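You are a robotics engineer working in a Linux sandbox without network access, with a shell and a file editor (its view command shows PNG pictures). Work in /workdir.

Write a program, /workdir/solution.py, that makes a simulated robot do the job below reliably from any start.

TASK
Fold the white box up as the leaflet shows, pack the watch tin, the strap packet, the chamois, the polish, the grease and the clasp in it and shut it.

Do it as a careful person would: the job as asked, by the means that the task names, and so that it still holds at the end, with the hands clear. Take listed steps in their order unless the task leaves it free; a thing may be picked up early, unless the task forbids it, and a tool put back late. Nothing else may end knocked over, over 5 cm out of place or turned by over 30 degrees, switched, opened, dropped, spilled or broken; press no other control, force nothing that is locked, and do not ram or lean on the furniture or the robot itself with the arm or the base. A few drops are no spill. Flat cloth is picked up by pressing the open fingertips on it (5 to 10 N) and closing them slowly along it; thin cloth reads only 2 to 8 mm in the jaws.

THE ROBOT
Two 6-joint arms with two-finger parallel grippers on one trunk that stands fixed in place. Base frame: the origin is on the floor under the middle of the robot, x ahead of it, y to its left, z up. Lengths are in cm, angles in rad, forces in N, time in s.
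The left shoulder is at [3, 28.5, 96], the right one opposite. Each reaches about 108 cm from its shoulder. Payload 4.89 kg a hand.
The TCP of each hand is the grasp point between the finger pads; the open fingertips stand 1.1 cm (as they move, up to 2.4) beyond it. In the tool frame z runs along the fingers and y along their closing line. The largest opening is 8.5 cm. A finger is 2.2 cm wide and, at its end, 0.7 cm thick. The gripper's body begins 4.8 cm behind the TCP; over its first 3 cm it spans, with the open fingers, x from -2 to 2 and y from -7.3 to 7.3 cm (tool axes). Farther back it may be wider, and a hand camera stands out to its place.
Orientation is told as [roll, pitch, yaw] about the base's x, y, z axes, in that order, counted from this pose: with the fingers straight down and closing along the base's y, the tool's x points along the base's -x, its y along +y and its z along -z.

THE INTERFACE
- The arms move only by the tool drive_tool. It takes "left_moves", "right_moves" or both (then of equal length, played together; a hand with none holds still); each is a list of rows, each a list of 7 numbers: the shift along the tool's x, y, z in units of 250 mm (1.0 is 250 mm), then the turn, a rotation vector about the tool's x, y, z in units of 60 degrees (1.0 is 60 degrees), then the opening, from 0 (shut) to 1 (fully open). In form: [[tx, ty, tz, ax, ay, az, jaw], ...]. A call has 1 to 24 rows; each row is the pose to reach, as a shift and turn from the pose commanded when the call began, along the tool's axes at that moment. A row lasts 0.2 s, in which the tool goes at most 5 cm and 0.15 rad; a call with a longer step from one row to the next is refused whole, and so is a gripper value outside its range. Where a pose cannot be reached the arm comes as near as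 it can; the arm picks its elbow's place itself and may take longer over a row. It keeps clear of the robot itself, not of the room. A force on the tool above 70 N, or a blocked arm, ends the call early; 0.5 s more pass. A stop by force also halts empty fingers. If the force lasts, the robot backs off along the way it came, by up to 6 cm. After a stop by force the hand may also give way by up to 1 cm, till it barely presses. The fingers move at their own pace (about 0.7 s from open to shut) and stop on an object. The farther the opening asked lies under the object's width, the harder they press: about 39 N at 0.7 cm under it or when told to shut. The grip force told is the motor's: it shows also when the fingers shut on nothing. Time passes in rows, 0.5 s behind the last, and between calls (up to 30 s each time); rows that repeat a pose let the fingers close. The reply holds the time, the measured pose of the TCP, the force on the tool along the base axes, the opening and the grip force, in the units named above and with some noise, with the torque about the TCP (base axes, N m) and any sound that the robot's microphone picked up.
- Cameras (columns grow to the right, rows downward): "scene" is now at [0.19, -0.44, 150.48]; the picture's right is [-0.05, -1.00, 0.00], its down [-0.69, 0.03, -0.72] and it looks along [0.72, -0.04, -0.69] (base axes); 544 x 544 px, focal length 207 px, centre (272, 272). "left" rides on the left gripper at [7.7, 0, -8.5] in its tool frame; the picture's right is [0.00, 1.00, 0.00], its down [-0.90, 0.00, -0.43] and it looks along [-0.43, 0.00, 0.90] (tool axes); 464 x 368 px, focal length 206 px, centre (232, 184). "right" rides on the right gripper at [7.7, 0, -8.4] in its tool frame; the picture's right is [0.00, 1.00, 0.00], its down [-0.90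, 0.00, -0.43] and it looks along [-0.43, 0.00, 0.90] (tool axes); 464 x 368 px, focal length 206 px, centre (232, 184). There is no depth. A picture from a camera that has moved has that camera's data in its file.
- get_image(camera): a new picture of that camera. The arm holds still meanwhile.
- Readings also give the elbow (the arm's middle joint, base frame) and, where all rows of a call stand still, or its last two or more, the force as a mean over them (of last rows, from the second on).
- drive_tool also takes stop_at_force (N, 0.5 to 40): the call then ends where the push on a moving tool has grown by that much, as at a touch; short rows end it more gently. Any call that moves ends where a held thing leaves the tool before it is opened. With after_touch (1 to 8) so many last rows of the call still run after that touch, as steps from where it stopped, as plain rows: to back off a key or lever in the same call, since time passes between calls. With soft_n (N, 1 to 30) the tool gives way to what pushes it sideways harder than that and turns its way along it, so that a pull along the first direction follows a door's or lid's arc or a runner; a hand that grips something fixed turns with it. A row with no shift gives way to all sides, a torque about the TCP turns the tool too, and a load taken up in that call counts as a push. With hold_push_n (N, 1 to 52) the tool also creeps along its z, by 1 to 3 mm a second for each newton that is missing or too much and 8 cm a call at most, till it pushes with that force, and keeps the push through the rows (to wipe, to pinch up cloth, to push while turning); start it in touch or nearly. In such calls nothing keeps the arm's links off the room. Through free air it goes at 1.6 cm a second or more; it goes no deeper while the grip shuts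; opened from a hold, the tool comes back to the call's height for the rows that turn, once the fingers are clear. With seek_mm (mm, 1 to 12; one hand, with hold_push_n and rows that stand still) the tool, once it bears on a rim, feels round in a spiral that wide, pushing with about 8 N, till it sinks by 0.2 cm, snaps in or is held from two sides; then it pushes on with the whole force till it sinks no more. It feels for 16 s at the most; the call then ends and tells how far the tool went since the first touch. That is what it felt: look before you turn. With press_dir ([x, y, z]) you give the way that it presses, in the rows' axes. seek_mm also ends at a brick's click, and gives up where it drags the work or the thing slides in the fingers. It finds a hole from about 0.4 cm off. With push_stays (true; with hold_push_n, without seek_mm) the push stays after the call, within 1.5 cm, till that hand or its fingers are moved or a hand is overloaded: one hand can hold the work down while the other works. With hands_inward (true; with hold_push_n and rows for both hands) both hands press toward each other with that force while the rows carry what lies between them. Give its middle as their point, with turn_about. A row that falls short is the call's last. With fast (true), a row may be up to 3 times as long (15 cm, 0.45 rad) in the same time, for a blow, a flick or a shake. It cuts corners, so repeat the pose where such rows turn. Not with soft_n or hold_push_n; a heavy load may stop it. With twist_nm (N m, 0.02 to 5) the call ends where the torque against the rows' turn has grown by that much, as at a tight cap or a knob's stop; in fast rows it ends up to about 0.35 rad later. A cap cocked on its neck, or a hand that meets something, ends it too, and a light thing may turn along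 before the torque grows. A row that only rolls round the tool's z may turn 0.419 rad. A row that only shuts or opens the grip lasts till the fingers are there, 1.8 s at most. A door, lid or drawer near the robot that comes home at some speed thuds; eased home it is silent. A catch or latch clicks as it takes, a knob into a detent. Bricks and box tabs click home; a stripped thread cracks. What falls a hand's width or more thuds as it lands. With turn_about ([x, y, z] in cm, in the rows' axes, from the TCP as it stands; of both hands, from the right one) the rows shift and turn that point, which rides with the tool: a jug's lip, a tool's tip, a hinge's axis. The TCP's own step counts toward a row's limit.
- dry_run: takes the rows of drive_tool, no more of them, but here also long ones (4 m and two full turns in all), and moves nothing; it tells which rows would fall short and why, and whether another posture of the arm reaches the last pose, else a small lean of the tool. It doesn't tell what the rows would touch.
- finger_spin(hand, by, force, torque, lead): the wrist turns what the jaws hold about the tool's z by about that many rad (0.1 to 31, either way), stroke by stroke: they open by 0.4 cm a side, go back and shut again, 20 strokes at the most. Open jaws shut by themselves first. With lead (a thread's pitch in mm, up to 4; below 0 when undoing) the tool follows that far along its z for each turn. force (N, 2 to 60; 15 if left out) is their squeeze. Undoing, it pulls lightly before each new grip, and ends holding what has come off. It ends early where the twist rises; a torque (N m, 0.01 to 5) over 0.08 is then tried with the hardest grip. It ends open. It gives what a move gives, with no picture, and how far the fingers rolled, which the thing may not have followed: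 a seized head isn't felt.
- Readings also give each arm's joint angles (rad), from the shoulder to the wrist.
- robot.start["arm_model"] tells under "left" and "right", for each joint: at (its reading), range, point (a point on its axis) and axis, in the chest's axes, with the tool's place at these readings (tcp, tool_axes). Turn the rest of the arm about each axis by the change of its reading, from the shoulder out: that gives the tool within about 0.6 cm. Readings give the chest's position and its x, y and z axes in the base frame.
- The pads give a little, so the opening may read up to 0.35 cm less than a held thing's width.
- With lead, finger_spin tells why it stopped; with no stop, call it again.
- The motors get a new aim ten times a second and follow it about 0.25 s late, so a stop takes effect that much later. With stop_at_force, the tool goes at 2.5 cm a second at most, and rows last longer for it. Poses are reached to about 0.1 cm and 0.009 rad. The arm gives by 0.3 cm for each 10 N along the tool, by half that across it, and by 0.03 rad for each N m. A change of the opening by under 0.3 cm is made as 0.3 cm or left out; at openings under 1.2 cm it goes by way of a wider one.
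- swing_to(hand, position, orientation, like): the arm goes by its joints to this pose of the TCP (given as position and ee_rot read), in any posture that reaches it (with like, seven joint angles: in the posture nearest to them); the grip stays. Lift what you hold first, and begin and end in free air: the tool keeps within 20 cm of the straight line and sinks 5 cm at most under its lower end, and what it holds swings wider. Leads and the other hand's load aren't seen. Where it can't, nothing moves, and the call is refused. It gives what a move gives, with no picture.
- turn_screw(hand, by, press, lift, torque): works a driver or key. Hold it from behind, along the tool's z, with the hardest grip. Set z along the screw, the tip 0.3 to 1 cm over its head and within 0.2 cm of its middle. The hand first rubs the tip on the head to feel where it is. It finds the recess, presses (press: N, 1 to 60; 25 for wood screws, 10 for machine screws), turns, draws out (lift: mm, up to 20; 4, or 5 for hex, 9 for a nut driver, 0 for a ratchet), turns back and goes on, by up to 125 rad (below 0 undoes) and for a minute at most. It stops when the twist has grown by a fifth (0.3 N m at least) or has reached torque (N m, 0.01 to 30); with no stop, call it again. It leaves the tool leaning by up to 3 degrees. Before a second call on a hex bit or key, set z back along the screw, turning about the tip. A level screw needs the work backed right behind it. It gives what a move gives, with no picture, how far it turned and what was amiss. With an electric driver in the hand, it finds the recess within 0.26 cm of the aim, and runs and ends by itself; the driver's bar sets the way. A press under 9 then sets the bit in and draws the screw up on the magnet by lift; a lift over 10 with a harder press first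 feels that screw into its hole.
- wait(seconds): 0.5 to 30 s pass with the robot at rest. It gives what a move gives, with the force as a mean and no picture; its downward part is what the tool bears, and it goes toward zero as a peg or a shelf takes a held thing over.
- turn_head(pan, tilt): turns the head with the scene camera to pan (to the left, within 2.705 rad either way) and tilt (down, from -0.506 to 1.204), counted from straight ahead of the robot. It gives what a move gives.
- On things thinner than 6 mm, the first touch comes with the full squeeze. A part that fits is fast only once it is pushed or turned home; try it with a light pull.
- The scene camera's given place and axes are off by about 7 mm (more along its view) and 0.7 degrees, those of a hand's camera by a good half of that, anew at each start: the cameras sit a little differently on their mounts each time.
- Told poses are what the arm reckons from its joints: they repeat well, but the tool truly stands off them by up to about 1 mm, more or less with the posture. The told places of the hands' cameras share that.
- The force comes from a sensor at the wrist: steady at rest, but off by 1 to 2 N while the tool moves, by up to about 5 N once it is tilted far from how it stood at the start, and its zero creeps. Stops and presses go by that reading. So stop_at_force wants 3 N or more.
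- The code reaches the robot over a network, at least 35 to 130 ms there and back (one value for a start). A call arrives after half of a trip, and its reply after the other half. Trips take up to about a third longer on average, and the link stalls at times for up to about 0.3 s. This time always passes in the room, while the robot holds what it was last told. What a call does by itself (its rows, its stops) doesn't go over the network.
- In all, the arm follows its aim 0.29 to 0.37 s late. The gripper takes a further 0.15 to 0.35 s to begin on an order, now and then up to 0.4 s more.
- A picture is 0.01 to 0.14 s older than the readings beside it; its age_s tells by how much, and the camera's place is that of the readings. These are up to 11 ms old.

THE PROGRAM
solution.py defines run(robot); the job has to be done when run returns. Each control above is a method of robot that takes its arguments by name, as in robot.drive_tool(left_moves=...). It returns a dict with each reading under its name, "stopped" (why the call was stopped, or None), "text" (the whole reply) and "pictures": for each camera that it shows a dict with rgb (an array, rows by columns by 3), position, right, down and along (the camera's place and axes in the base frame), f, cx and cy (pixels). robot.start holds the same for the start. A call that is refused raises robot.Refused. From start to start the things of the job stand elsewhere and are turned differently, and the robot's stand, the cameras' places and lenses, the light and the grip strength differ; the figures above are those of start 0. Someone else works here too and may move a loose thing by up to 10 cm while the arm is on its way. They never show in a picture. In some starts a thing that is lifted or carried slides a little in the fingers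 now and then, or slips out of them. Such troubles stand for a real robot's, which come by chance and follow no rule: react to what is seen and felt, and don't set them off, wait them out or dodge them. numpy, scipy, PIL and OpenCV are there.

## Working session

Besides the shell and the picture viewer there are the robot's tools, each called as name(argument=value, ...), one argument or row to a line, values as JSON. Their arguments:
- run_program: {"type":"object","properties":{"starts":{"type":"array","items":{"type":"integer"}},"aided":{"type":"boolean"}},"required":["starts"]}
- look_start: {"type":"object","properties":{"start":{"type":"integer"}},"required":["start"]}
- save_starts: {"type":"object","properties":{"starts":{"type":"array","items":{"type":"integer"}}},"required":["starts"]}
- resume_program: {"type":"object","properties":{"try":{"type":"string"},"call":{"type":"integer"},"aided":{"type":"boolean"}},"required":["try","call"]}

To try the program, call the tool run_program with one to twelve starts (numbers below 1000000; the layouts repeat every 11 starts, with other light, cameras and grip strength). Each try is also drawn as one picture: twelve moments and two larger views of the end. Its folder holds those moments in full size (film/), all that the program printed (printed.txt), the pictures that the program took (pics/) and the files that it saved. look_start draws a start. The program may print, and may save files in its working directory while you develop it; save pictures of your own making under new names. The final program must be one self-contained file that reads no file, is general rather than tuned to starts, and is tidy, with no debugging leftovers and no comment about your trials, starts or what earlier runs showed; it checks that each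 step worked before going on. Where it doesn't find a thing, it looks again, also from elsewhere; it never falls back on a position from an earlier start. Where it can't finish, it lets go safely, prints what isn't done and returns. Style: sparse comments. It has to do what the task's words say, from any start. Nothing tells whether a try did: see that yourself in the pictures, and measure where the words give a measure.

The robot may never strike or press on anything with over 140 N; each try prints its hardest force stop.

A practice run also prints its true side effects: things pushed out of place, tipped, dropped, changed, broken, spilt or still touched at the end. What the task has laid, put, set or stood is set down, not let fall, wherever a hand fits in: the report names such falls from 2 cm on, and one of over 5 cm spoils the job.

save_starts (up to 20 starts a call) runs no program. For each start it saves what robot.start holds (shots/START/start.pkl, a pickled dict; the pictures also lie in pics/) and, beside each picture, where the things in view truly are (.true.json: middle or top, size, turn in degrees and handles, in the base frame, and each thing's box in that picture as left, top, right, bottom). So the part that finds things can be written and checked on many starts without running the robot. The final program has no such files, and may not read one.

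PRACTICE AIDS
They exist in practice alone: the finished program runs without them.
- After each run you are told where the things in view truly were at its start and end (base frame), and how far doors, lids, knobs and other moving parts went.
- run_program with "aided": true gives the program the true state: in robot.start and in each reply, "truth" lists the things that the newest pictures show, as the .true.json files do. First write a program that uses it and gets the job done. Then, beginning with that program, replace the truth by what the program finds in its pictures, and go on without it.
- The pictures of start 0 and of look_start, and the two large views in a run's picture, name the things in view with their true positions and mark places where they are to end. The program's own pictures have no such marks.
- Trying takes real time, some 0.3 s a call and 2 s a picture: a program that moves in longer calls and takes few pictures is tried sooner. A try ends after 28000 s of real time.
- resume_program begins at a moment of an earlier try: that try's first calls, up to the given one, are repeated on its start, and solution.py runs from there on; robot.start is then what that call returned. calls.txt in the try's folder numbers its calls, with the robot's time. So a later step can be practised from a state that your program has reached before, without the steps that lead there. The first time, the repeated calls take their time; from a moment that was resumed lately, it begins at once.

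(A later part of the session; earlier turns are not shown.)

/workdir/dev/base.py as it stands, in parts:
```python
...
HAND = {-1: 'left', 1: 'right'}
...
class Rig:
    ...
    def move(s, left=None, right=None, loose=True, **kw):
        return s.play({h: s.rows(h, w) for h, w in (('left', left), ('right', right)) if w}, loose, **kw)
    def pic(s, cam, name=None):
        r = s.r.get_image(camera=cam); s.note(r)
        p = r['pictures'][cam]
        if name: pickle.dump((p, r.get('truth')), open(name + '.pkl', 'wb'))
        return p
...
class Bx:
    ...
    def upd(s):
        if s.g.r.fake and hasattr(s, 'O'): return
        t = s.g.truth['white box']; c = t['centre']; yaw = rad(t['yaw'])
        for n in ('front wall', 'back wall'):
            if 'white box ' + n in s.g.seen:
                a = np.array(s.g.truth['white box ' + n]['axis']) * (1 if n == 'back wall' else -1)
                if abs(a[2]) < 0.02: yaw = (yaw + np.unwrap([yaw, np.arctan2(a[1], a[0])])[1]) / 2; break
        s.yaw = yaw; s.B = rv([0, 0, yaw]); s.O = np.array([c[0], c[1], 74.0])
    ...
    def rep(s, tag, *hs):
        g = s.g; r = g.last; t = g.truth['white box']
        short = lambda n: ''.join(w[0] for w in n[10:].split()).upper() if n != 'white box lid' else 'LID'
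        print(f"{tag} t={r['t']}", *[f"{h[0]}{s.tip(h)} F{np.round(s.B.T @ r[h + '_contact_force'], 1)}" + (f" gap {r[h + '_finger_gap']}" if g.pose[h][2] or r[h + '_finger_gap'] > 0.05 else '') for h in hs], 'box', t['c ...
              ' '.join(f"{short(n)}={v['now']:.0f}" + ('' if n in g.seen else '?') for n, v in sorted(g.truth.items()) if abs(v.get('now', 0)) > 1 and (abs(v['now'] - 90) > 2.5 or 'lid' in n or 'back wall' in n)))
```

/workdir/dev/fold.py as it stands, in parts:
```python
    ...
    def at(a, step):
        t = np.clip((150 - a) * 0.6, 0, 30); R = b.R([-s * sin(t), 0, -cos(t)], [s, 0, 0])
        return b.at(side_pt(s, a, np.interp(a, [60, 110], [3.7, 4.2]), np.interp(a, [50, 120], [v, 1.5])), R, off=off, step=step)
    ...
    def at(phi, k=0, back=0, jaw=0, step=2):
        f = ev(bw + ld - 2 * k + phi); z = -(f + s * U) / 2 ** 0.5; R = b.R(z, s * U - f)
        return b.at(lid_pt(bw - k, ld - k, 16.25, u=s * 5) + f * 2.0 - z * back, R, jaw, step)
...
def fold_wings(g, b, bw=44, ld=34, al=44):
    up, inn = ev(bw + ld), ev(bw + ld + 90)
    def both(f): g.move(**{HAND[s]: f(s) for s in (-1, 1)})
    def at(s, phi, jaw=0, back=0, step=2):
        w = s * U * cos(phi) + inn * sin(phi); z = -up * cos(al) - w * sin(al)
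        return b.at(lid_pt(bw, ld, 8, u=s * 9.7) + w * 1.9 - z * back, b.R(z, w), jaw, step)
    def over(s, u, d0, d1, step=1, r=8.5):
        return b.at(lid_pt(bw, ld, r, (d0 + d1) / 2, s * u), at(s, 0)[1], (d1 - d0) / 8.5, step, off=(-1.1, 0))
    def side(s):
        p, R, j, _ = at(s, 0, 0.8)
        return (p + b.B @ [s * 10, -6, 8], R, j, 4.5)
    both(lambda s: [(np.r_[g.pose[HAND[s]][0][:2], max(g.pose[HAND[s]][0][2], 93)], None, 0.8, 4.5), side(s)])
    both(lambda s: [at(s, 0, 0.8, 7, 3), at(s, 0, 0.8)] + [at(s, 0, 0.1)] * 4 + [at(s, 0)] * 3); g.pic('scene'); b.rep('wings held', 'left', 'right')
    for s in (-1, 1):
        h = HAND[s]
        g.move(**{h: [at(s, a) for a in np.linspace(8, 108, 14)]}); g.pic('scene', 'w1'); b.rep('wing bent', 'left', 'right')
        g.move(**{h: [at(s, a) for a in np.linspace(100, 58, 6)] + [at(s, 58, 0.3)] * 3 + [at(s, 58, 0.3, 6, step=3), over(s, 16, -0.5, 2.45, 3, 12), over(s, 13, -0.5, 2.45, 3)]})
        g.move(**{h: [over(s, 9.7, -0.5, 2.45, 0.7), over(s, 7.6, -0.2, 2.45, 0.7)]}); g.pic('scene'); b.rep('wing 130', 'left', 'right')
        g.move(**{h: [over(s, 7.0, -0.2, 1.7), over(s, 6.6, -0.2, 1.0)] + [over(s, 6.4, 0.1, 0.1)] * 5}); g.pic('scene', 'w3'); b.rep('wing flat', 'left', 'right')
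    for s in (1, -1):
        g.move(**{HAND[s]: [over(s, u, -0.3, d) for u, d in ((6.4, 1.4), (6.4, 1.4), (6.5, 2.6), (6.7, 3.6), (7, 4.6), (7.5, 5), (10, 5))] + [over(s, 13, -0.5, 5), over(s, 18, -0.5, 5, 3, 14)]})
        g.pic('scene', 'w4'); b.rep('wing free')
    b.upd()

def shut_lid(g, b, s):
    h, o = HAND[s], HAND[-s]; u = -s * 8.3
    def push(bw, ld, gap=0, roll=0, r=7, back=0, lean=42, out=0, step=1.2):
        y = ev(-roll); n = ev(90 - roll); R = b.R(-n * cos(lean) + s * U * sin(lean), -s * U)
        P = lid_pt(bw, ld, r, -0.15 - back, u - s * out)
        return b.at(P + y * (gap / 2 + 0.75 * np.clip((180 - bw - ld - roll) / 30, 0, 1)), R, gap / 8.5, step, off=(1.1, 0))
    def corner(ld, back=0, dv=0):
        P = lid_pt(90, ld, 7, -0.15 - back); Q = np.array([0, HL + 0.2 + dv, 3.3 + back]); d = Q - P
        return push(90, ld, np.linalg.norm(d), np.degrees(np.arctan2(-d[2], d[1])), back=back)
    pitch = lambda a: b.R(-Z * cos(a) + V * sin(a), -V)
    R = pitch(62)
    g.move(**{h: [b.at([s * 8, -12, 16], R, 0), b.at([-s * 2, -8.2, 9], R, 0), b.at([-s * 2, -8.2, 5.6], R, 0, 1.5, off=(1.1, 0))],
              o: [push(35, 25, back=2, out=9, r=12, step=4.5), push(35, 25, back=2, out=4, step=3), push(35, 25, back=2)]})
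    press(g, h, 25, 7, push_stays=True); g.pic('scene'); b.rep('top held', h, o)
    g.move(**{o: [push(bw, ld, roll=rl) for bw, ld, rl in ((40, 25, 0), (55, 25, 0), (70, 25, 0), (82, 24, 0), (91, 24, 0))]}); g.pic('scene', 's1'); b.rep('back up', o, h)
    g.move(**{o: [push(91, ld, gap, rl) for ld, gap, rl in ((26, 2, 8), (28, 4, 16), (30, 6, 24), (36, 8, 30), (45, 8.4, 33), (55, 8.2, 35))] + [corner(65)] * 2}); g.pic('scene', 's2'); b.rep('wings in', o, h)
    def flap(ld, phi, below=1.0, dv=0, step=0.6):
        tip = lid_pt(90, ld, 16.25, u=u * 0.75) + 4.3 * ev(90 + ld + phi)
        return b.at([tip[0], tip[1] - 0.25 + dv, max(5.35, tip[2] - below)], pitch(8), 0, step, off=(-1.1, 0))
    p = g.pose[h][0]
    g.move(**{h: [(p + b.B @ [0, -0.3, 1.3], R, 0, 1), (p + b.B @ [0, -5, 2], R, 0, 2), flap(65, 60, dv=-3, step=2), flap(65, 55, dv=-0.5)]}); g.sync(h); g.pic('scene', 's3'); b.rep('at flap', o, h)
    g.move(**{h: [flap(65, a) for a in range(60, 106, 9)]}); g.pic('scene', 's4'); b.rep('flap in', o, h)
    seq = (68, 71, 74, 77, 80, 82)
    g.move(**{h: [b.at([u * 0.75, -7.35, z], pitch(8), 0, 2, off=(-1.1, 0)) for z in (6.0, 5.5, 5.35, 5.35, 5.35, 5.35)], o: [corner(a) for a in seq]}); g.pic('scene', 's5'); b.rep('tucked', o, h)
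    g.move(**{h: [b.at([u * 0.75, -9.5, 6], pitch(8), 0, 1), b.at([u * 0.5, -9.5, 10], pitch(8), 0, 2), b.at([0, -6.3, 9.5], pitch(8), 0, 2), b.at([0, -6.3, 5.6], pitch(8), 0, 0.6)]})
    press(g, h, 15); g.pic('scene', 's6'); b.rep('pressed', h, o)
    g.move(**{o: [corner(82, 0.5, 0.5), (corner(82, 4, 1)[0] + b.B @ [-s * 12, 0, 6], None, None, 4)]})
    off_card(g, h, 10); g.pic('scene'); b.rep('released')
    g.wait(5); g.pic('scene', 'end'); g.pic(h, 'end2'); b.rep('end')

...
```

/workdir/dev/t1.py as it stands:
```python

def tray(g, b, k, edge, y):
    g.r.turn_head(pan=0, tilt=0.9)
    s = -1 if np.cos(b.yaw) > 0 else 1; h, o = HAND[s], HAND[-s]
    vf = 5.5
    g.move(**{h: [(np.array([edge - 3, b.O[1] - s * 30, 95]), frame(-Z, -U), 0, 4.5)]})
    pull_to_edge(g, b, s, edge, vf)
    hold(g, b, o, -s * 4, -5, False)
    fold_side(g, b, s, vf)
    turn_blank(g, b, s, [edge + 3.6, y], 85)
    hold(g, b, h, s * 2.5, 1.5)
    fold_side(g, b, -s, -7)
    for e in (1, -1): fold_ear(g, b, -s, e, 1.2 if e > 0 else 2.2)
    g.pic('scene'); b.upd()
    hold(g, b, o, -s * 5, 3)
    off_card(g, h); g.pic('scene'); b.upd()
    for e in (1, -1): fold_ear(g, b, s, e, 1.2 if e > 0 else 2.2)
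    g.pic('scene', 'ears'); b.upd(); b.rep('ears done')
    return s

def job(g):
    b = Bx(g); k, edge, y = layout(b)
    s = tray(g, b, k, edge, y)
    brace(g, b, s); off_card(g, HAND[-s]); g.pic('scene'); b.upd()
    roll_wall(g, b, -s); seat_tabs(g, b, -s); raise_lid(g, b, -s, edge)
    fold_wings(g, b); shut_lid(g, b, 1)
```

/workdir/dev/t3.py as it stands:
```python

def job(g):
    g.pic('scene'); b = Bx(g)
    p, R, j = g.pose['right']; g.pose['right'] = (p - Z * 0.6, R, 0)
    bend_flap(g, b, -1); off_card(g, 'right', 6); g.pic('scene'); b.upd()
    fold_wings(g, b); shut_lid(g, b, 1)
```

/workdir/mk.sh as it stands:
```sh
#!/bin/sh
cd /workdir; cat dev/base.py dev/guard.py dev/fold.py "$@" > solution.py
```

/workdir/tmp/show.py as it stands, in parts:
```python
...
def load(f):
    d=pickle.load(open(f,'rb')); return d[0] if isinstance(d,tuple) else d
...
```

resume_program(
  try="029_start1",
  call=115,
  aided=true,
)

```text
start 1: the program ran to its end; ended at 314 s after 54 calls; force stops 0; side effects: none; picture: runs/036_start1/film.png
truly, at the start (base frame, cm): white box middle [79.3, -3.1, 74.1], turned -17.0 degrees; watch tin middle [102.9, -35.8, 75.1], turned 122.0 degrees; white box inside top [79.4, -2.9, 74.3], turned -17.0 degrees; strap packet middle [63.5, -35.0, 74.9], turned -87.0 degrees; chamois middle [91.0, 44.4, 74.8], turned -1.0 degrees; polish middle [84.2, -29.7, 74.9], turned -79.0 degrees; grease middle [97.3, 32.4, 74.9], turned -74.0 degrees; clasp middle [81.0, 41.1, 74.8], turned 172.0 degrees; white box left lid wing middle [74.6, 21.2, 74.1], turned to 0.0 degrees (shut 90.0, open 0.0); white box left front ear middle [64.1, -10.2, 74.1], turned to -0.0 degrees (shut 90.0, open 0.0);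 white box inner wall middle [74.5, -18.9, 74.1], turned to -0.0 degrees (shut 90.0, open 0.0); white box left back ear middle [70.5, 11.1, 74.1], turned to 0.0 degrees (shut 90.0, open 0.0); white box wall top middle [75.3, -16.3, 74.1], turned to -0.0 degrees (shut 90.0, open 0.0); white box front wall middle [76.1, -13.7, 74.1], turned to -0.0 degrees (shut 90.0, open 0.0); white box lid middle [85.6, 17.6, 74.1], turned to 0.0 degrees (shut 90.0, open 0.0); white box lid flap middle [88.5, 27.3, 74.1], turned to 0.0 degrees (shut 90.0, open 0.0)
truly, at the end (base frame, cm): white box middle [70.3, -6.2, 74.1], turned -90.0 degrees; watch tin middle [102.9, -35.8, 75.1], turned 122.0 degrees; white box inside top [70.4, -6.2, 74.3], turned -90.0 degrees; strap packet middle [63.5, -35.0, 74.9], turned -87.0 degrees; chamois middle [91.0, 44.4, 74.8], turned -1.0 degrees; polish middle [84.2, -29.7, 74.9], turned -79.0 degrees; grease middle [97.3, 32.4, 74.9], turned -74.0 degrees; clasp middle [81.0, 41.1, 74.8], turned 172.0 degrees; white box wall top middle [61.9, -6.2, 78.9], turned to 93.9 degrees (shut 90.0, open 0.0); white box lid flap middle [62.7, -6.2, 77.0], turned to 87.0 degrees (shut 90.0, open 0.0); white box lid middle [71.0, -6.2, 78.9], turned to 92.6 degrees (shut 90.0, open 0.0); white box inner wall middle [62.3, -6.2, 76.5], turned to 85.2 degrees (shut 90.0, open 0.0); white box front wall middle [61.6, -6.2, 76.6], turned to 89.4 degrees (shut 90.0, open 0.0); white box right lid wing middle [70.7, -17.7, 79.6], turned to -20.8 degrees (shut 90.0, open 0.0); white box left lid wing middle [70.6, 3.0, 77.1], turned to 103.4 degrees (shut 90.0, open 0.0); white box left side middle [70.2, 3.9, 76.6], turned to 91.5 degrees (shut 90.0, open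 0.0)
truly, parts that move: white box left lid wing turns from 90 (shut) to 0 (open) degrees: 0 at the start, 0 to 172 on the way, 103.4 at the end; white box left front ear turns from 90 (shut) to 0 (open) degrees: -0 at the start, -0 to -0 on the way, -0 at the end; white box inner wall turns from 90 (shut) to 0 (open) degrees: -0 at the start, -0 to 85.2 on the way, 85.2 at the end; white box left back ear turns from 90 (shut) to 0 (open) degrees: 0 at the start, 0 to 89.5 on the way, 89.5 at the end; white box wall top turns from 90 (shut) to 0 (open) degrees: -0 at the start, -0 to 94.7 on the way, 93.9 at the end; white box front wall turns from 90 (shut) to 0 (open) degrees: -0 at the start, -0 to 89.8 on the way, 89.4 at the end; white box lid turns from 90 (shut) to 0 (open) degrees: 0 at the start, 0 to 92.6 on the way, 92.6 at the end; white box lid flap turns from 90 (shut) to 0 (open) degrees: 0 at the start, 0 to 118.2 on the way, 87 at the end
3.84 11.47] F[4.4 0.5 1.1] gap 0.29 box [70.3, -4.9, 74.2] -90.0  BW=42 IW=84? LLW=126 LID=36 LF=60 RLW=1 WT=95?
wing flat t=251.2 l[-7.66 13.61 10.99] F[-8.7 -1.4  1.1] gap 0.61 r[11.93 13.9  11.47] F[8.3 1.3 0.3] gap 0.32 box [70.3, -4.9, 74.2] -91.0  BW=41 IW=84? LLW=172 LID=36 LF=60 WT=95?
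wing bent t=254.8 l[-7.77 13.63 11.01] F[-10.1  -0.7   1.5] gap 0.61 r[ 9.47 12.13 11.82] F[12.3  0.2 -1.2] gap 0.32 box [70.3, -4.7, 74.2] -91.0  BW=41 IW=84? LLW=172 LID=36 LF=60 RLW=108 WT=95?
wing 130 t=264.3 l[-8.83 13.84 11.04] F[-35.2  -0.7   1. ] gap 0.61 r[ 9.9  13.02 11.49] F[35.2  1.7  0.7] gap 3.07 box [70.8, -4.2, 74.2] -88.0  BW=41 IW=84? LLW=172 LID=35 LF=60 RLW=57 WT=95?
wing flat t=267.2 l[-8.42 13.59 10.75] F[-26.3  -4.2   0. ] gap 0.64 r[ 8.26 14.12 11.81] F[26.2  4.4  6.6] gap 1.84 box [70.1, -5.0, 74.5] -88.0 2 BW=37 IW=84? LLW=172 LID=38 LF=60 RLW=28 WT=95?
wing free t=271.1 box [70.5, -5.5, 74.2] -89.0  BW=41 IW=84? LLW=172 LID=36 LF=60 RLW=54 WT=95?
wing free t=274.9 box [70.2, -6.2, 74.1] -90.0  BW=42? IW=84? LLW=104 LID=34 LF=60 RLW=54 WT=95?
top held t=281.3 r[-1.98 -7.71  5.94] F[ 0.6 -3.4 23.8] l[-7.65 18.65  8.6 ] F[ 0.5  1.8 -0.2] box [70.2, -6.2, 74.1] -90.0  BW=42 IW=84 LLW=104 LID=34 LF=60 RLW=54? WT=95
back up t=285.6 l[-7.63  6.54 12.04] F[1.2 2.1 0.7] r[-1.98 -7.67  5.94] F[ 0.9 -4.5 24.1] box [70.3, -6.2, 74.1] -90.0  BW=76? IW=84 LLW=103 LID=47 LF=60 RLW=54? WT=95
wings in t=289.7 l[-7.64  6.15  6.27] F[-0.4  2.1  1. ] gap 8.08 r[-1.98 -7.67  5.94] F[ 1.  -5.2 23.8] box [70.3, -6.2, 74.1] -90.0  BW=87 IW=84 LLW=103 LID=68 LF=60 RLW=54? WT=95
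at flap t=293.8 l[-7.63  6.15  6.25] F[-0.4  0.   1.6] gap 8.08 r[ -6.24 -11.78   7.89] F[ 0.2 -0.7  0.2] box [70.2, -6.2, 74.1] -90.0  BW=87 IW=84 LLW=103 LID=68 LF=60 RLW=54? WT=95
flap in t=297.0 l[-7.61  6.27  6.42] F[0.8 4.1 5.2] gap 8.08 r[-6.24 -8.19  6.36] F[ 0.8 -4.6  0.1] box [70.2, -6.2, 74.2] -90.0  BW=87 IW=84 LLW=103 LID=66 LF=90 RLW=54? WT=95
tucked t=299.6 l[-7.61  5.69  5.5 ] F[-0.6  1.8  5.5] gap 7.65 r[-6.25 -8.52  5.15] F[-0.  -3.4  0.3] box [70.3, -6.2, 74.1] -90.0  BW=88 IW=84 LLW=103 LID=82 LF=96 RLW=54? WT=95
pressed t=305.4 r[ 0.02 -6.33  5.14] F[ 2.8 -4.9 17.4] l[-7.61  5.64  5.27] F[ 0.7  3.  -0.9] gap 7.55 box [70.3, -6.2, 74.1] -90.0  BW=88 IW=85 LLW=103 LID=92 LF=88 RLW=54? WT=94
released t=308.5 box [70.3, -6.2, 74.1] -90.0  BW=88? IW=85 LLW=103 LID=93 LF=87 RLW=-21 WT=94
end t=314.2 box [70.3, -6.2, 74.1] -90.0  BW=88? IW=85 LLW=103 LID=93 LF=87 RLW=-21 WT=94
```

```bash
cd /workdir; python3 - <<'E'
s=open('dev/fold.py').read()
a=s.index("        g.move(**{h: [at(s, a) for a in np.linspace(100, 58, 6)]"); e=s.index("def shut_lid")
s=s[:a]+'''        g.move(**{h: [at(s, a) for a in np.linspace(100, 58, 6)] + [at(s, 58, 0.3)] * 3 + [at(s, 58, 0.3, 5, step=3), over(s, 15.5, -2, 2.1, 3, 11), over(s, 13, -2, 2.1, 3)]})
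        g.move(**{h: [over(s, 9.2, -2, 2.3, 0.7), over(s, 8.8, -0.7, 2.3, 0.7), over(s, 7.5, -0.3, 2.3, 0.7)]}); g.pic('scene'); b.rep('wing 130', 'left', 'right')
        g.move(**{h: [over(s, 7.0, -0.2, 1.7), over(s, 6.6, -0.2, 1.0)] + [over(s, 6.4, 0.1, 0.1)] * (5 if s < 0 else 20)}); g.pic('scene', 'w3'); b.rep('wing flat', 'left', 'right')
    for s in (-1, 1):
        g.move(**{HAND[s]: [over(s, u, -0.3, d) for u, d in ((6.4, 1.4), (6.4, 1.4), (6.5, 2.6), (6.7, 3.6), (7, 4.6), (7.5, 5.5), (10, 5.5))] + [over(s, 13, -0.5, 5.5, 2), over(s, 15, -0.5, 5.5, 3, 11)]})
        g.pic('scene', 'w4'); b.rep('wing free')
        g.move(**{HAND[s]: [at(s, 93, 0.55, 7, 3), at(s, 93, 0.55, 0, 2)] + [at(s, 93, 0.1)] * 3 + [at(s, 93)] * 3})
    g.pic('scene', 'w5'); b.rep('wings set', 'left', 'right')
    both(lambda s: [at(s, 93, 0.3)] * 4 + [at(s, 93, 0.3, 7, 3), (at(s, 93, 0.3, 7)[0] + b.B @ [s * 12, -5, 4], None, 0.3, 4.5)])
    g.pic('scene', 'w6'); b.upd(); b.rep('wings done')

'''+s[e:]
open('dev/fold.py','w').write(s)
E
./mk.sh dev/t1.py; python3 dev/fake.py 1 | grep -A1 "^==\|guard\|ABORT\|Error\|^t " | cut -c1-100; ./mk.sh dev/t3.py
```

```text
== start 1
pulled t=9.7 r[-0.85  0.74  0.5 ] F[0. 0. 0.] box [79.3, -3.1, 74.1] -17.0  
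--
t 301.9 calls 109
```

resume_program(
  try="029_start1",
  call=115,
  aided=true,
)

```text
start 1: the program ran to its end; ended at 333 s after 60 calls; force stops 0; side effects: none; picture: runs/037_start1/film.png
truly, at the start (base frame, cm): white box middle [79.3, -3.1, 74.1], turned -17.0 degrees; watch tin middle [102.9, -35.8, 75.1], turned 122.0 degrees; white box inside top [79.4, -2.9, 74.3], turned -17.0 degrees; strap packet middle [63.5, -35.0, 74.9], turned -87.0 degrees; chamois middle [91.0, 44.4, 74.8], turned -1.0 degrees; polish middle [84.2, -29.7, 74.9], turned -79.0 degrees; grease middle [97.3, 32.4, 74.9], turned -74.0 degrees; clasp middle [81.0, 41.1, 74.8], turned 172.0 degrees; white box left lid wing middle [74.6, 21.2, 74.1], turned to 0.0 degrees (shut 90.0, open 0.0); white box left front ear middle [64.1, -10.2, 74.1], turned to -0.0 degrees (shut 90.0, open 0.0); white box inner wall middle [74.5, -18.9, 74.1], turned to -0.0 degrees (shut 90.0, open 0.0); white box left back ear middle [70.5, 11.1, 74.1], turned to 0.0 degrees (shut 90.0, open 0.0); white box wall top middle [75.3, -16.3, 74.1], turned to -0.0 degrees (shut 90.0, open 0.0); white box front wall middle [76.1, -13.7, 74.1], turned to -0.0 degrees (shut 90.0, open 0.0); white box lid middle [85.6, 17.6, 74.1], turned to 0.0 degrees (shut 90.0, open 0.0); white box lid flap middle [88.5, 27.3, 74.1], turned to 0.0 degrees (shut 90.0, open 0.0)
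truly, at the end (base frame, cm): white box middle [70.1, -4.2, 74.1], turned -92.0 degrees; watch tin middle [102.9, -35.8, 75.1], turned 122.0 degrees; white box inside top [70.3, -4.2, 74.3], turned -92.0 degrees; strap packet middle [63.5, -35.0, 74.9], turned -87.0 degrees; chamois middle [91.0, 44.4, 74.8], turned -1.0 degrees; polish middle [84.2, -29.7, 74.9], turned -79.0 degrees; grease middle [97.3, 32.4, 74.9], turned -74.0 degrees; clasp middle [81.0, 41.1, 74.8], turned 172.0 degrees; white box wall top middle [61.8, -3.9, 78.9], turned to 94.7 degrees (shut 90.0, open 0.0); white box lid middle [70.8, -4.2, 78.6], turned to 94.8 degrees (shut 90.0, open 0.0); white box inner wall middle [62.2, -3.9, 76.5], turned to 84.4 degrees (shut 90.0, open 0.0); white box front wall middle [61.5, -3.9, 76.6], turned to 89.4 degrees (shut 90.0, open 0.0); white box lid flap middle [62.6, -3.9, 76.3], turned to 84.9 degrees (shut 90.0, open 0.0); white box left lid wing middle [70.9, 5.4, 76.7], turned to 93.1 degrees (shut 90.0, open 0.0); white box left side middle [70.4, 5.9, 76.6], turned to 91.5 degrees (shut 90.0, open 0.0); white box right side middle [69.9, -14.3, 76.6], turned to 89.8 degrees (shut 90.0, open 0.0)
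truly, parts that move: white box left lid wing turns from 90 (shut) to 0 (open) degrees: 0 at the start, 0 to 172 on the way, 93.1 at the end; white box left front ear turns from 90 (shut) to 0 (open) degrees: -0 at the start, -0 to -0 on the way, -0 at the end; white box inner wall turns from 90 (shut) to 0 (open) degrees: -0 at the start, -0 to 84.5 on the way, 84.4 at the end; white box left back ear turns from 90 (shut) to 0 (open) degrees: 0 at the start, 0 to 89.5 on the way, 89.5 at the end; white box wall top turns from 90 (shut) to 0 (open) degrees: -0 at the start, -0 to 94.7 on the way, 94.7 at the end; white box front wall turns from 90 (shut) to 0 (open) degrees: -0 at the start, -0 to 89.7 on the way, 89.4 at the end; white box lid turns from 90 (shut) to 0 (open) degrees: 0 at the start, 0 to 94.9 on the way, 94.8 at the end; white box lid flap turns from 90 (shut) to 0 (open) degrees: 0 at the start, 0 to 117.9 on the way, 84.9 at the end
? LLW=172 LID=36 LF=60 WT=95?
wing bent t=255.0 l[-7.63 13.63 11.04] F[-8.4 -0.7  0.2] gap 0.64 r[ 9.38 12.1  11.85] F[10.3  0.1 -0.5] gap 0.32 box [70.3, -4.4, 74.2] -91.0  BW=42 IW=84? LLW=172 LID=36 LF=60 RLW=108 WT=95?
(left the tool)
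wing 130 t=266.4 l[-7.61 13.59 11.  ] F[-1.1  0.7  0.3] gap 0.64 r[ 8.41 12.73 11.35] F[1.5 0.5 1.8] gap 2.69 box [70.3, -4.7, 74.1] -90.0  BW=41 IW=84? LLW=172 LID=36 LF=60 RLW=134 WT=95?
wing flat t=271.6 l[-7.78 13.63 10.99] F[-6.7  0.2 -0.5] gap 0.64 r[ 7.5  13.65 11.11] F[ 6.8 -0.2  2.6] gap 0.72 box [70.3, -4.4, 74.2] -91.0  BW=41 IW=84? LLW=172 LID=37 LF=60 RLW=172 WT=95?
wing free t=275.1 box [70.3, -4.0, 74.1] -91.0  BW=40 IW=84? LLW=104 LID=38 LF=60 RLW=172 WT=95?
wing free t=283.8 box [70.4, -3.9, 74.2] -92.0  BW=40 IW=84? LLW=93 LID=37 LF=60 RLW=103 WT=95?
wings set t=289.2 l[-9.83 11.96 11.69] F[2.1 0.9 0.9] gap 0.29 r[ 9.47 11.93 11.67] F[-2.9 -2.1 -0.4] gap 0.32 box [70.4, -4.0, 74.1] -91.0  BW=40 IW=84? LLW=93 LID=37 LF=60 RLW=92 WT=95?
wings done t=293.2 box [70.5, -4.1, 74.1] -92.0  BW=40? IW=84? LLW=93 LID=34 LF=60 RLW=92 WT=95?
top held t=299.9 r[-2.01 -7.69  5.94] F[ 1.7 -2.3 24.7] l[-7.81 18.66  8.56] F[0.2 1.  0.2] box [70.5, -4.1, 74.1] -92.0  BW=41 IW=84 LLW=93 LID=34 LF=60 RLW=92? WT=95
back up t=303.3 l[-7.83  6.48 12.09] F[0.4 1.9 1. ] r[-2.01 -7.69  5.94] F[ 1.5 -2.9 25.1] box [70.5, -4.1, 74.2] -92.0  BW=74? IW=84 LLW=93 LID=48 LF=60 RLW=92? WT=95
wings in t=308.3 l[-7.94  6.12  6.19] F[0.5 0.2 1.3] gap 8.03 r[-2.01 -7.69  5.94] F[ 1.6 -2.9 24.7] box [70.5, -4.1, 74.1] -92.0  BW=88 IW=84 LLW=93 LID=67 LF=60 RLW=92? WT=95
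at flap t=312.3 l[-7.95  6.16  6.16] F[0.6 0.3 1.3] gap 8.03 r[ -6.13 -11.76   7.88] F[ 0.6 -1.3 -0.5] box [70.2, -4.1, 74.1] -92.0  BW=88 IW=84 LLW=93 LID=66 LF=60 RLW=92? WT=95
flap in t=315.5 l[-7.96  6.2   6.27] F[1.1 3.6 5. ] gap 8.08 r[-6.32 -8.28  6.43] F[ 1.3 -4.4 -0.4] box [70.2, -4.1, 74.2] -92.0  BW=88 IW=84 LLW=93 LID=64 LF=97 RLW=92? WT=95
tucked t=318.2 l[-7.9   5.64  5.48] F[1.3 2.8 6.6] gap 7.6 r[-6.25 -8.51  5.15] F[ 0.4 -4.   0. ] box [70.2, -4.1, 74.1] -92.0  BW=89 IW=84 LLW=93 LID=81 LF=107 RLW=92? WT=95
pressed t=323.9 r[-0.04 -6.34  4.49] F[ 2.2 -3.4 13.9] l[-7.91  5.59  5.31] F[0.7 0.4 0.8] gap 7.55 box [70.1, -4.2, 74.1] -92.0  BW=88 IW=84 LLW=93 LID=95 LF=85 RLW=92? WT=95
released t=327.0 box [70.1, -4.2, 74.1] -92.0  BW=88? IW=84 LLW=93 LID=95 LF=85 RLW=92 WT=95
end t=332.7 box [70.1, -4.2, 74.1] -92.0  BW=88? IW=84 LLW=93 LID=95 LF=85 RLW=92? WT=95
```

View /workdir/runs/037_start1/film.png

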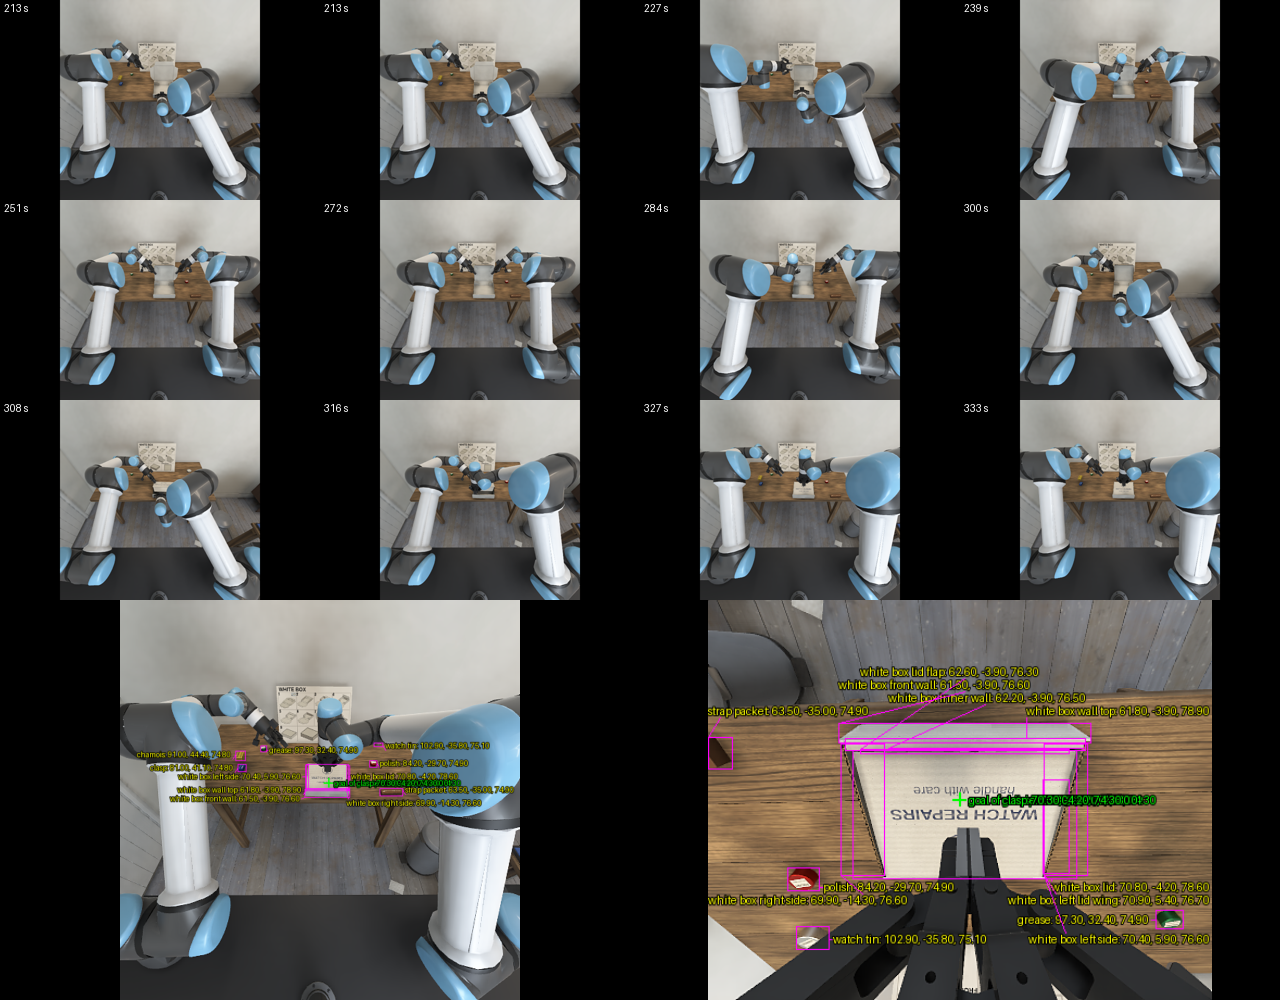

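save_starts(
  starts=[11,12,13,14,15,16,17,18,19,20,21,22],
)

```text
shots/11: start.pkl, pics/000_scene.true.json, pics/000_right.true.json, pics/000_left.true.json
shots/12: start.pkl, pics/000_scene.true.json, pics/000_right.true.json, pics/000_left.true.json
shots/13: start.pkl, pics/000_scene.true.json, pics/000_right.true.json, pics/000_left.true.json
shots/14: start.pkl, pics/000_scene.true.json, pics/000_right.true.json, pics/000_left.true.json
shots/15: start.pkl, pics/000_scene.true.json, pics/000_right.true.json, pics/000_left.true.json
shots/16: start.pkl, pics/000_scene.true.json, pics/000_right.true.json, pics/000_left.true.json
shots/17: start.pkl, pics/000_scene.true.json, pics/000_right.true.json, pics/000_left.true.json
shots/18: start.pkl, pics/000_scene.true.json, pics/000_right.true.json, pics/000_left.true.json
shots/19: start.pkl, pics/000_scene.true.json, pics/000_right.true.json, pics/000_left.true.json
shots/20: start.pkl, pics/000_scene.true.json, pics/000_right.true.json, pics/000_left.true.json
shots/21: start.pkl, pics/000_scene.true.json, pics/000_right.true.json, pics/000_left.true.json
shots/22: start.pkl, pics/000_scene.true.json, pics/000_right.true.json, pics/000_left.true.json
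```

```bash
cd /workdir; cp dev/fold.py tmp/fold_v1.py; python3 - <<'E'
import pickle, numpy as np, cv2
ims=[]
for k in range(0,23):
    try: s=pickle.load(open(f'shots/{k}/start.pkl','rb'))
    except Exception as e: print(k,e); continue
    im=s['pictures']['scene']['rgb'][130:370,130:410].copy()
    cv2.putText(im,str(k),(4,16),0,0.6,(255,0,0),2); ims.append(im)
while len(ims)%6: ims.append(ims[0]*0)
cv2.imwrite('tmp/m.png',np.vstack([np.hstack(ims[i:i+6]) for i in range(0,len(ims),6)])[:,:,::-1])
E
```

```text
(no output)
```

View /workdir/tmp/m.png

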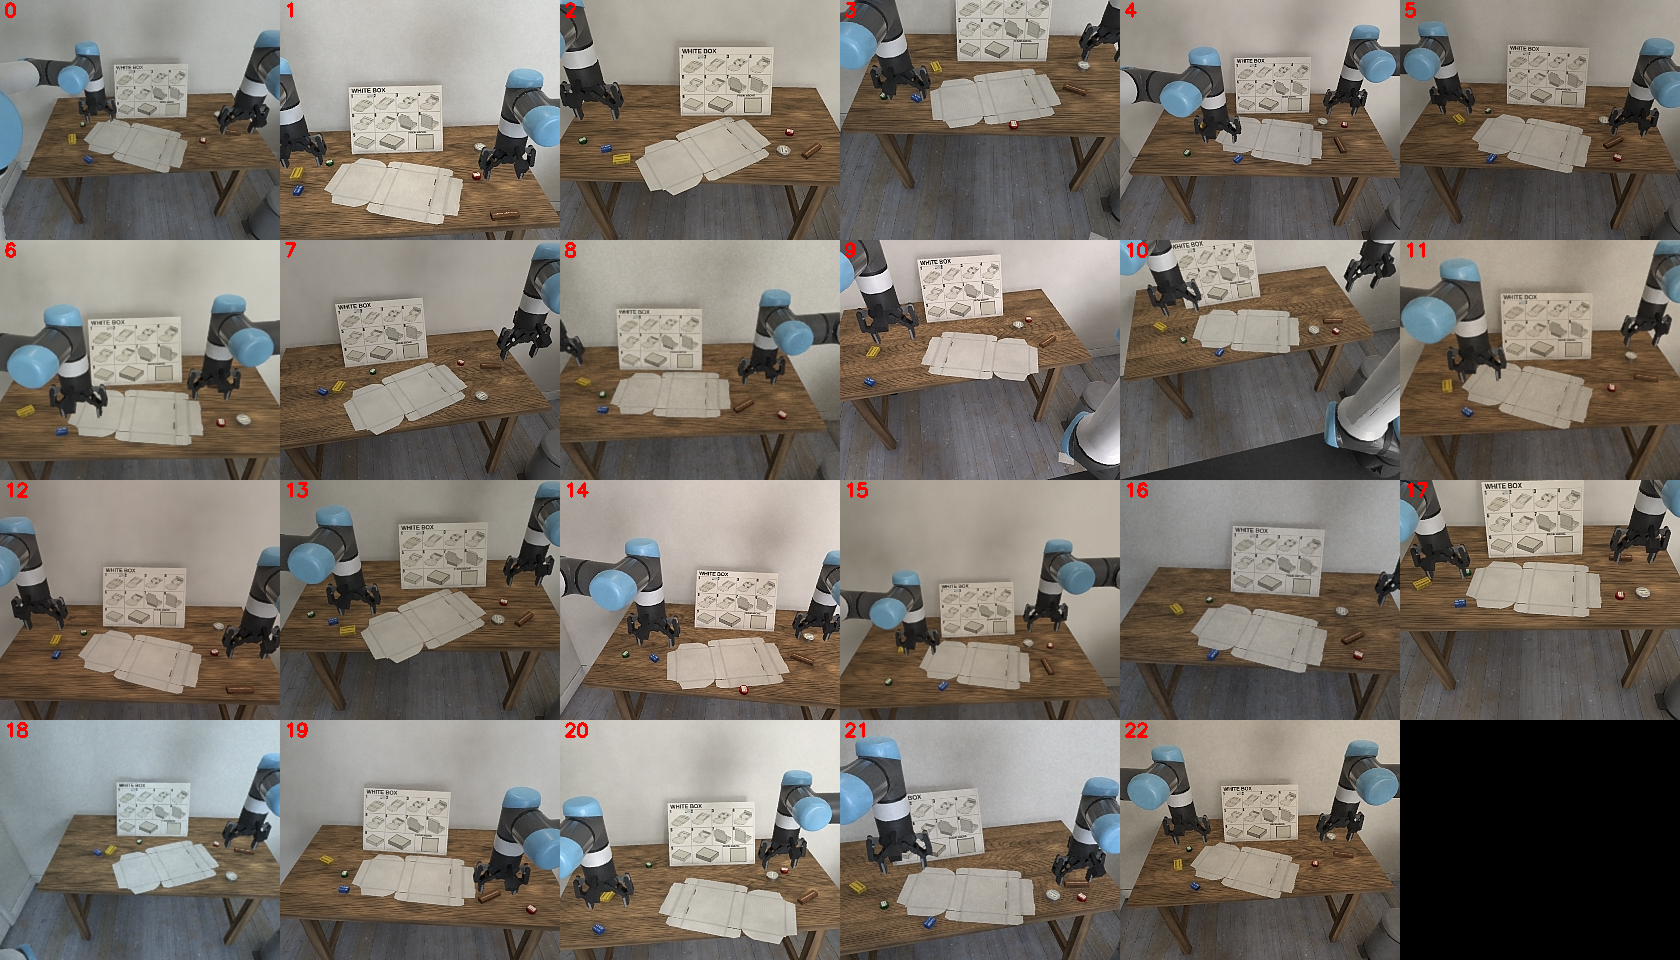

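```bash
cd /workdir; python3 - <<'E'
import pickle, numpy as np, cv2, json, glob
for k in list(range(0,23)):
    T={}
    for f in glob.glob(f'shots/{k}/pics/*.true.json'):
        d=json.load(open(f))
        for t in (d if isinstance(d,list) else d['things']): T[t['name']]=t
    s=pickle.load(open(f'shots/{k}/start.pkl','rb'))
    b=T['white box']
    print(k,b['centre'],b['yaw'],'L',np.round(s['left_position']),'R',np.round(s['right_position']),'chest',s['chest position'], ' '.join(f"{n[:3]}{T[n]['centre'][0]:.0f},{T[n]['centre'][1]:.0f}" for n in ('watch tin','strap packet','chamois','polish','grease','clasp') if n in T))
print({n:(t.get('size'),t['centre']) for n,t in T.items() if 'white box ' not in n})
print([n for n in T])
ims=[]
for k in (0,2,7,9,14,18):
    s=pickle.load(open(f'shots/{k}/start.pkl','rb'))
    for c in ('left','right'): ims.append(s['pictures'][c]['rgb'][::-1,::-1])
cv2.imwrite('tmp/m.png',np.vstack([np.hstack(ims[i:i+4]) for i in range(0,len(ims),4)])[:,:,::-1])
E
```

```text
0 [75.9, -7.0, 74.1] -23.0 L [69. 14. 97.] R [ 50. -34. 105.] chest [0.01, 0.01, 95.98] wat98,-51 str83,-53 cha82,33 pol77,-36 gre94,29 cla67,23
1 [79.3, -3.1, 74.1] -17.0 L [ 65.  29. 101.] R [ 57. -28. 100.] chest [-0.0, -0.0, 95.99] wat103,-36 str64,-35 cha91,44 pol84,-30 gre97,32 cla81,41
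2 [82.4, -6.3, 74.1] 31.0 L [ 58.  28. 107.] R [ 38. -62. 102.] chest [0.01, -0.01, 95.99] wat78,-31 str79,-43 cha73,32 pol91,-36 gre83,51 cla78,40
3 [79.3, -10.2, 74.1] 12.0 L [ 51.  23. 100.] R [ 62. -32. 105.] chest [-0.01, 0.02, 95.99] wat98,-44 str82,-37 cha96,24 pol62,-10 gre77,43 cla76,30
4 [80.7, -9.0, 74.1] -11.0 L [54. 16. 99.] R [ 68. -28. 100.] chest [0.0, -0.01, 95.99] wat94,-31 str76,-36 cha93,36 pol92,-42 gre70,37 cla67,13
5 [78.4, 0.1, 74.1] -14.0 L [69. 34. 97.] R [ 61. -27.  97.] chest [-0.01, 0.01, 96.0] wat94,-28 str79,-30 cha92,45 pol70,-30 gre100,31 cla67,23
6 [79.2, -5.7, 74.1] -6.0 L [ 54.  16. 100.] R [ 61. -21.  99.] chest [0.01, 0.01, 96.01] wat74,-40 str97,-36 cha81,47 pol73,-31 gre88,30 cla70,30
7 [80.0, -16.5, 74.1] 20.0 L [ 43.  55. 109.] R [ 55. -42. 108.] chest [0.02, -0.0, 96.01] wat69,-41 str89,-53 cha86,20 pol94,-39 gre95,5 cla85,27
8 [82.5, 1.3, 74.1] -4.0 L [ 68.  41. 103.] R [ 61. -23.  98.] chest [-0.02, -0.0, 96.0] wat97,-32 str72,-23 cha91,51 pol66,-38 gre82,40 cla73,37
9 [79.4, -11.5, 74.1] 161.0 L [ 55.  11. 107.] R [ 38. -66.  99.] chest [-0.0, -0.02, 96.0] wat94,-42 str79,-52 cha88,31 pol98,-49 gre108,15 cla70,31
10 [75.4, -19.4, 74.1] -17.0 L [ 59.  11. 105.] R [ 55. -50. 107.] chest [0.0, -0.01, 95.99] wat68,-44 str72,-57 cha88,31 pol65,-55 gre76,20 cla64,3
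11 [75.9, -7.1, 74.1] -23.0 L [ 55.  12. 103.] R [ 69. -38. 103.] chest [-0.01, -0.0, 96.01] wat98,-51 str83,-53 cha82,33 pol77,-36 gre94,29 cla67,23
12 [79.3, -3.1, 74.1] -17.0 L [ 59.  31. 108.] R [ 53. -27. 103.] chest [-0.0, 0.0, 96.0] wat103,-36 str64,-35 cha91,44 pol84,-30 gre97,32 cla81,41
13 [82.4, -6.3, 74.1] 31.0 L [ 57.  20. 100.] R [ 70. -33. 101.] chest [0.01, -0.0, 95.99] wat78,-31 str79,-43 cha73,32 pol91,-36 gre83,51 cla78,40
14 [79.3, -10.2, 74.1] 12.0 L [ 53.  19. 105.] R [ 68. -32.  99.] chest [0.0, -0.02, 96.0] wat98,-44 str82,-37 cha96,24 pol62,-10 gre77,43 cla76,30
15 [80.7, -9.0, 74.1] -11.0 L [63. 19. 98.] R [ 64. -25. 107.] chest [0.01, -0.0, 96.01] wat94,-31 str76,-36 cha93,36 pol92,-42 gre70,37 cla67,13
16 [78.4, 0.1, 74.1] -14.0 L [ 38.  62. 106.] R [ 66. -34. 103.] chest [-0.01, -0.01, 95.99] wat94,-28 str79,-30 cha92,45 pol70,-30 gre100,31 cla67,23
17 [79.2, -5.7, 74.1] -6.0 L [59. 26. 99.] R [ 61. -27. 102.] chest [-0.01, 0.01, 96.02] wat74,-40 str97,-36 cha81,47 pol73,-31 gre88,30 cla70,30
18 [80.0, -16.6, 74.1] 20.0 L [ 43.  55. 109.] R [ 59. -33. 103.] chest [0.0, -0.01, 96.02] wat69,-41 str89,-53 cha86,20 pol94,-39 gre95,5 cla85,27
19 [82.5, 1.3, 74.1] -4.0 L [40. 63. 99.] R [ 53. -18.  98.] chest [-0.0, -0.0, 96.0] wat97,-32 str72,-23 cha91,51 pol66,-38 gre82,40 cla73,37
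20 [79.4, -11.5, 74.1] 161.0 L [ 57.  20. 100.] R [ 69. -32. 100.] chest [0.01, 0.01, 96.01] wat94,-42 str79,-52 cha88,31 pol98,-49 gre108,15 cla70,31
21 [75.4, -19.4, 74.1] -17.0 L [ 56.   6. 108.] R [ 53. -41.  98.] chest [-0.01, -0.0, 95.99] wat68,-44 str72,-57 cha88,31 pol65,-55 gre76,20 cla64,3
22 [75.9, -7.1, 74.1] -23.0 L [ 62.  18. 104.] R [ 58. -32. 106.] chest [-0.0, 0.02, 96.0] wat98,-51 str83,-53 cha82,33 pol77,-36 gre94,29 cla67,23
{'white box': ([20.3, 17.3, 0.3], [75.9, -7.1, 74.1]), 'watch tin': ([5.4, 5.4, 2.1], [98.0, -51.0, 75.1]), 'strap packet': ([10.0, 2.8, 1.8], [82.6, -52.8, 74.9]), 'chamois': ([6.2, 3.6, 1.7], [81.9, 33.1, 74.8]), 'polish': ([3.8, 3.8, 1.7], [77.0, -36.0, 74.9]), 'grease': ([3.4, 3.4, 1.7], [93.8, 29.4, 74.9]), 'clasp': ([4.0, 2.6, 1.7], [66.9, 22.6, 74.8])}
['white box', 'watch tin', 'white box inside', 'strap packet', 'chamois', 'polish', 'grease', 'clasp', 'white box left lid wing', 'white box left back ear', 'white box inner wall', 'white box left side', 'white box wall top', 'white box left front ear', 'white box lid', 'white box front wall']
```

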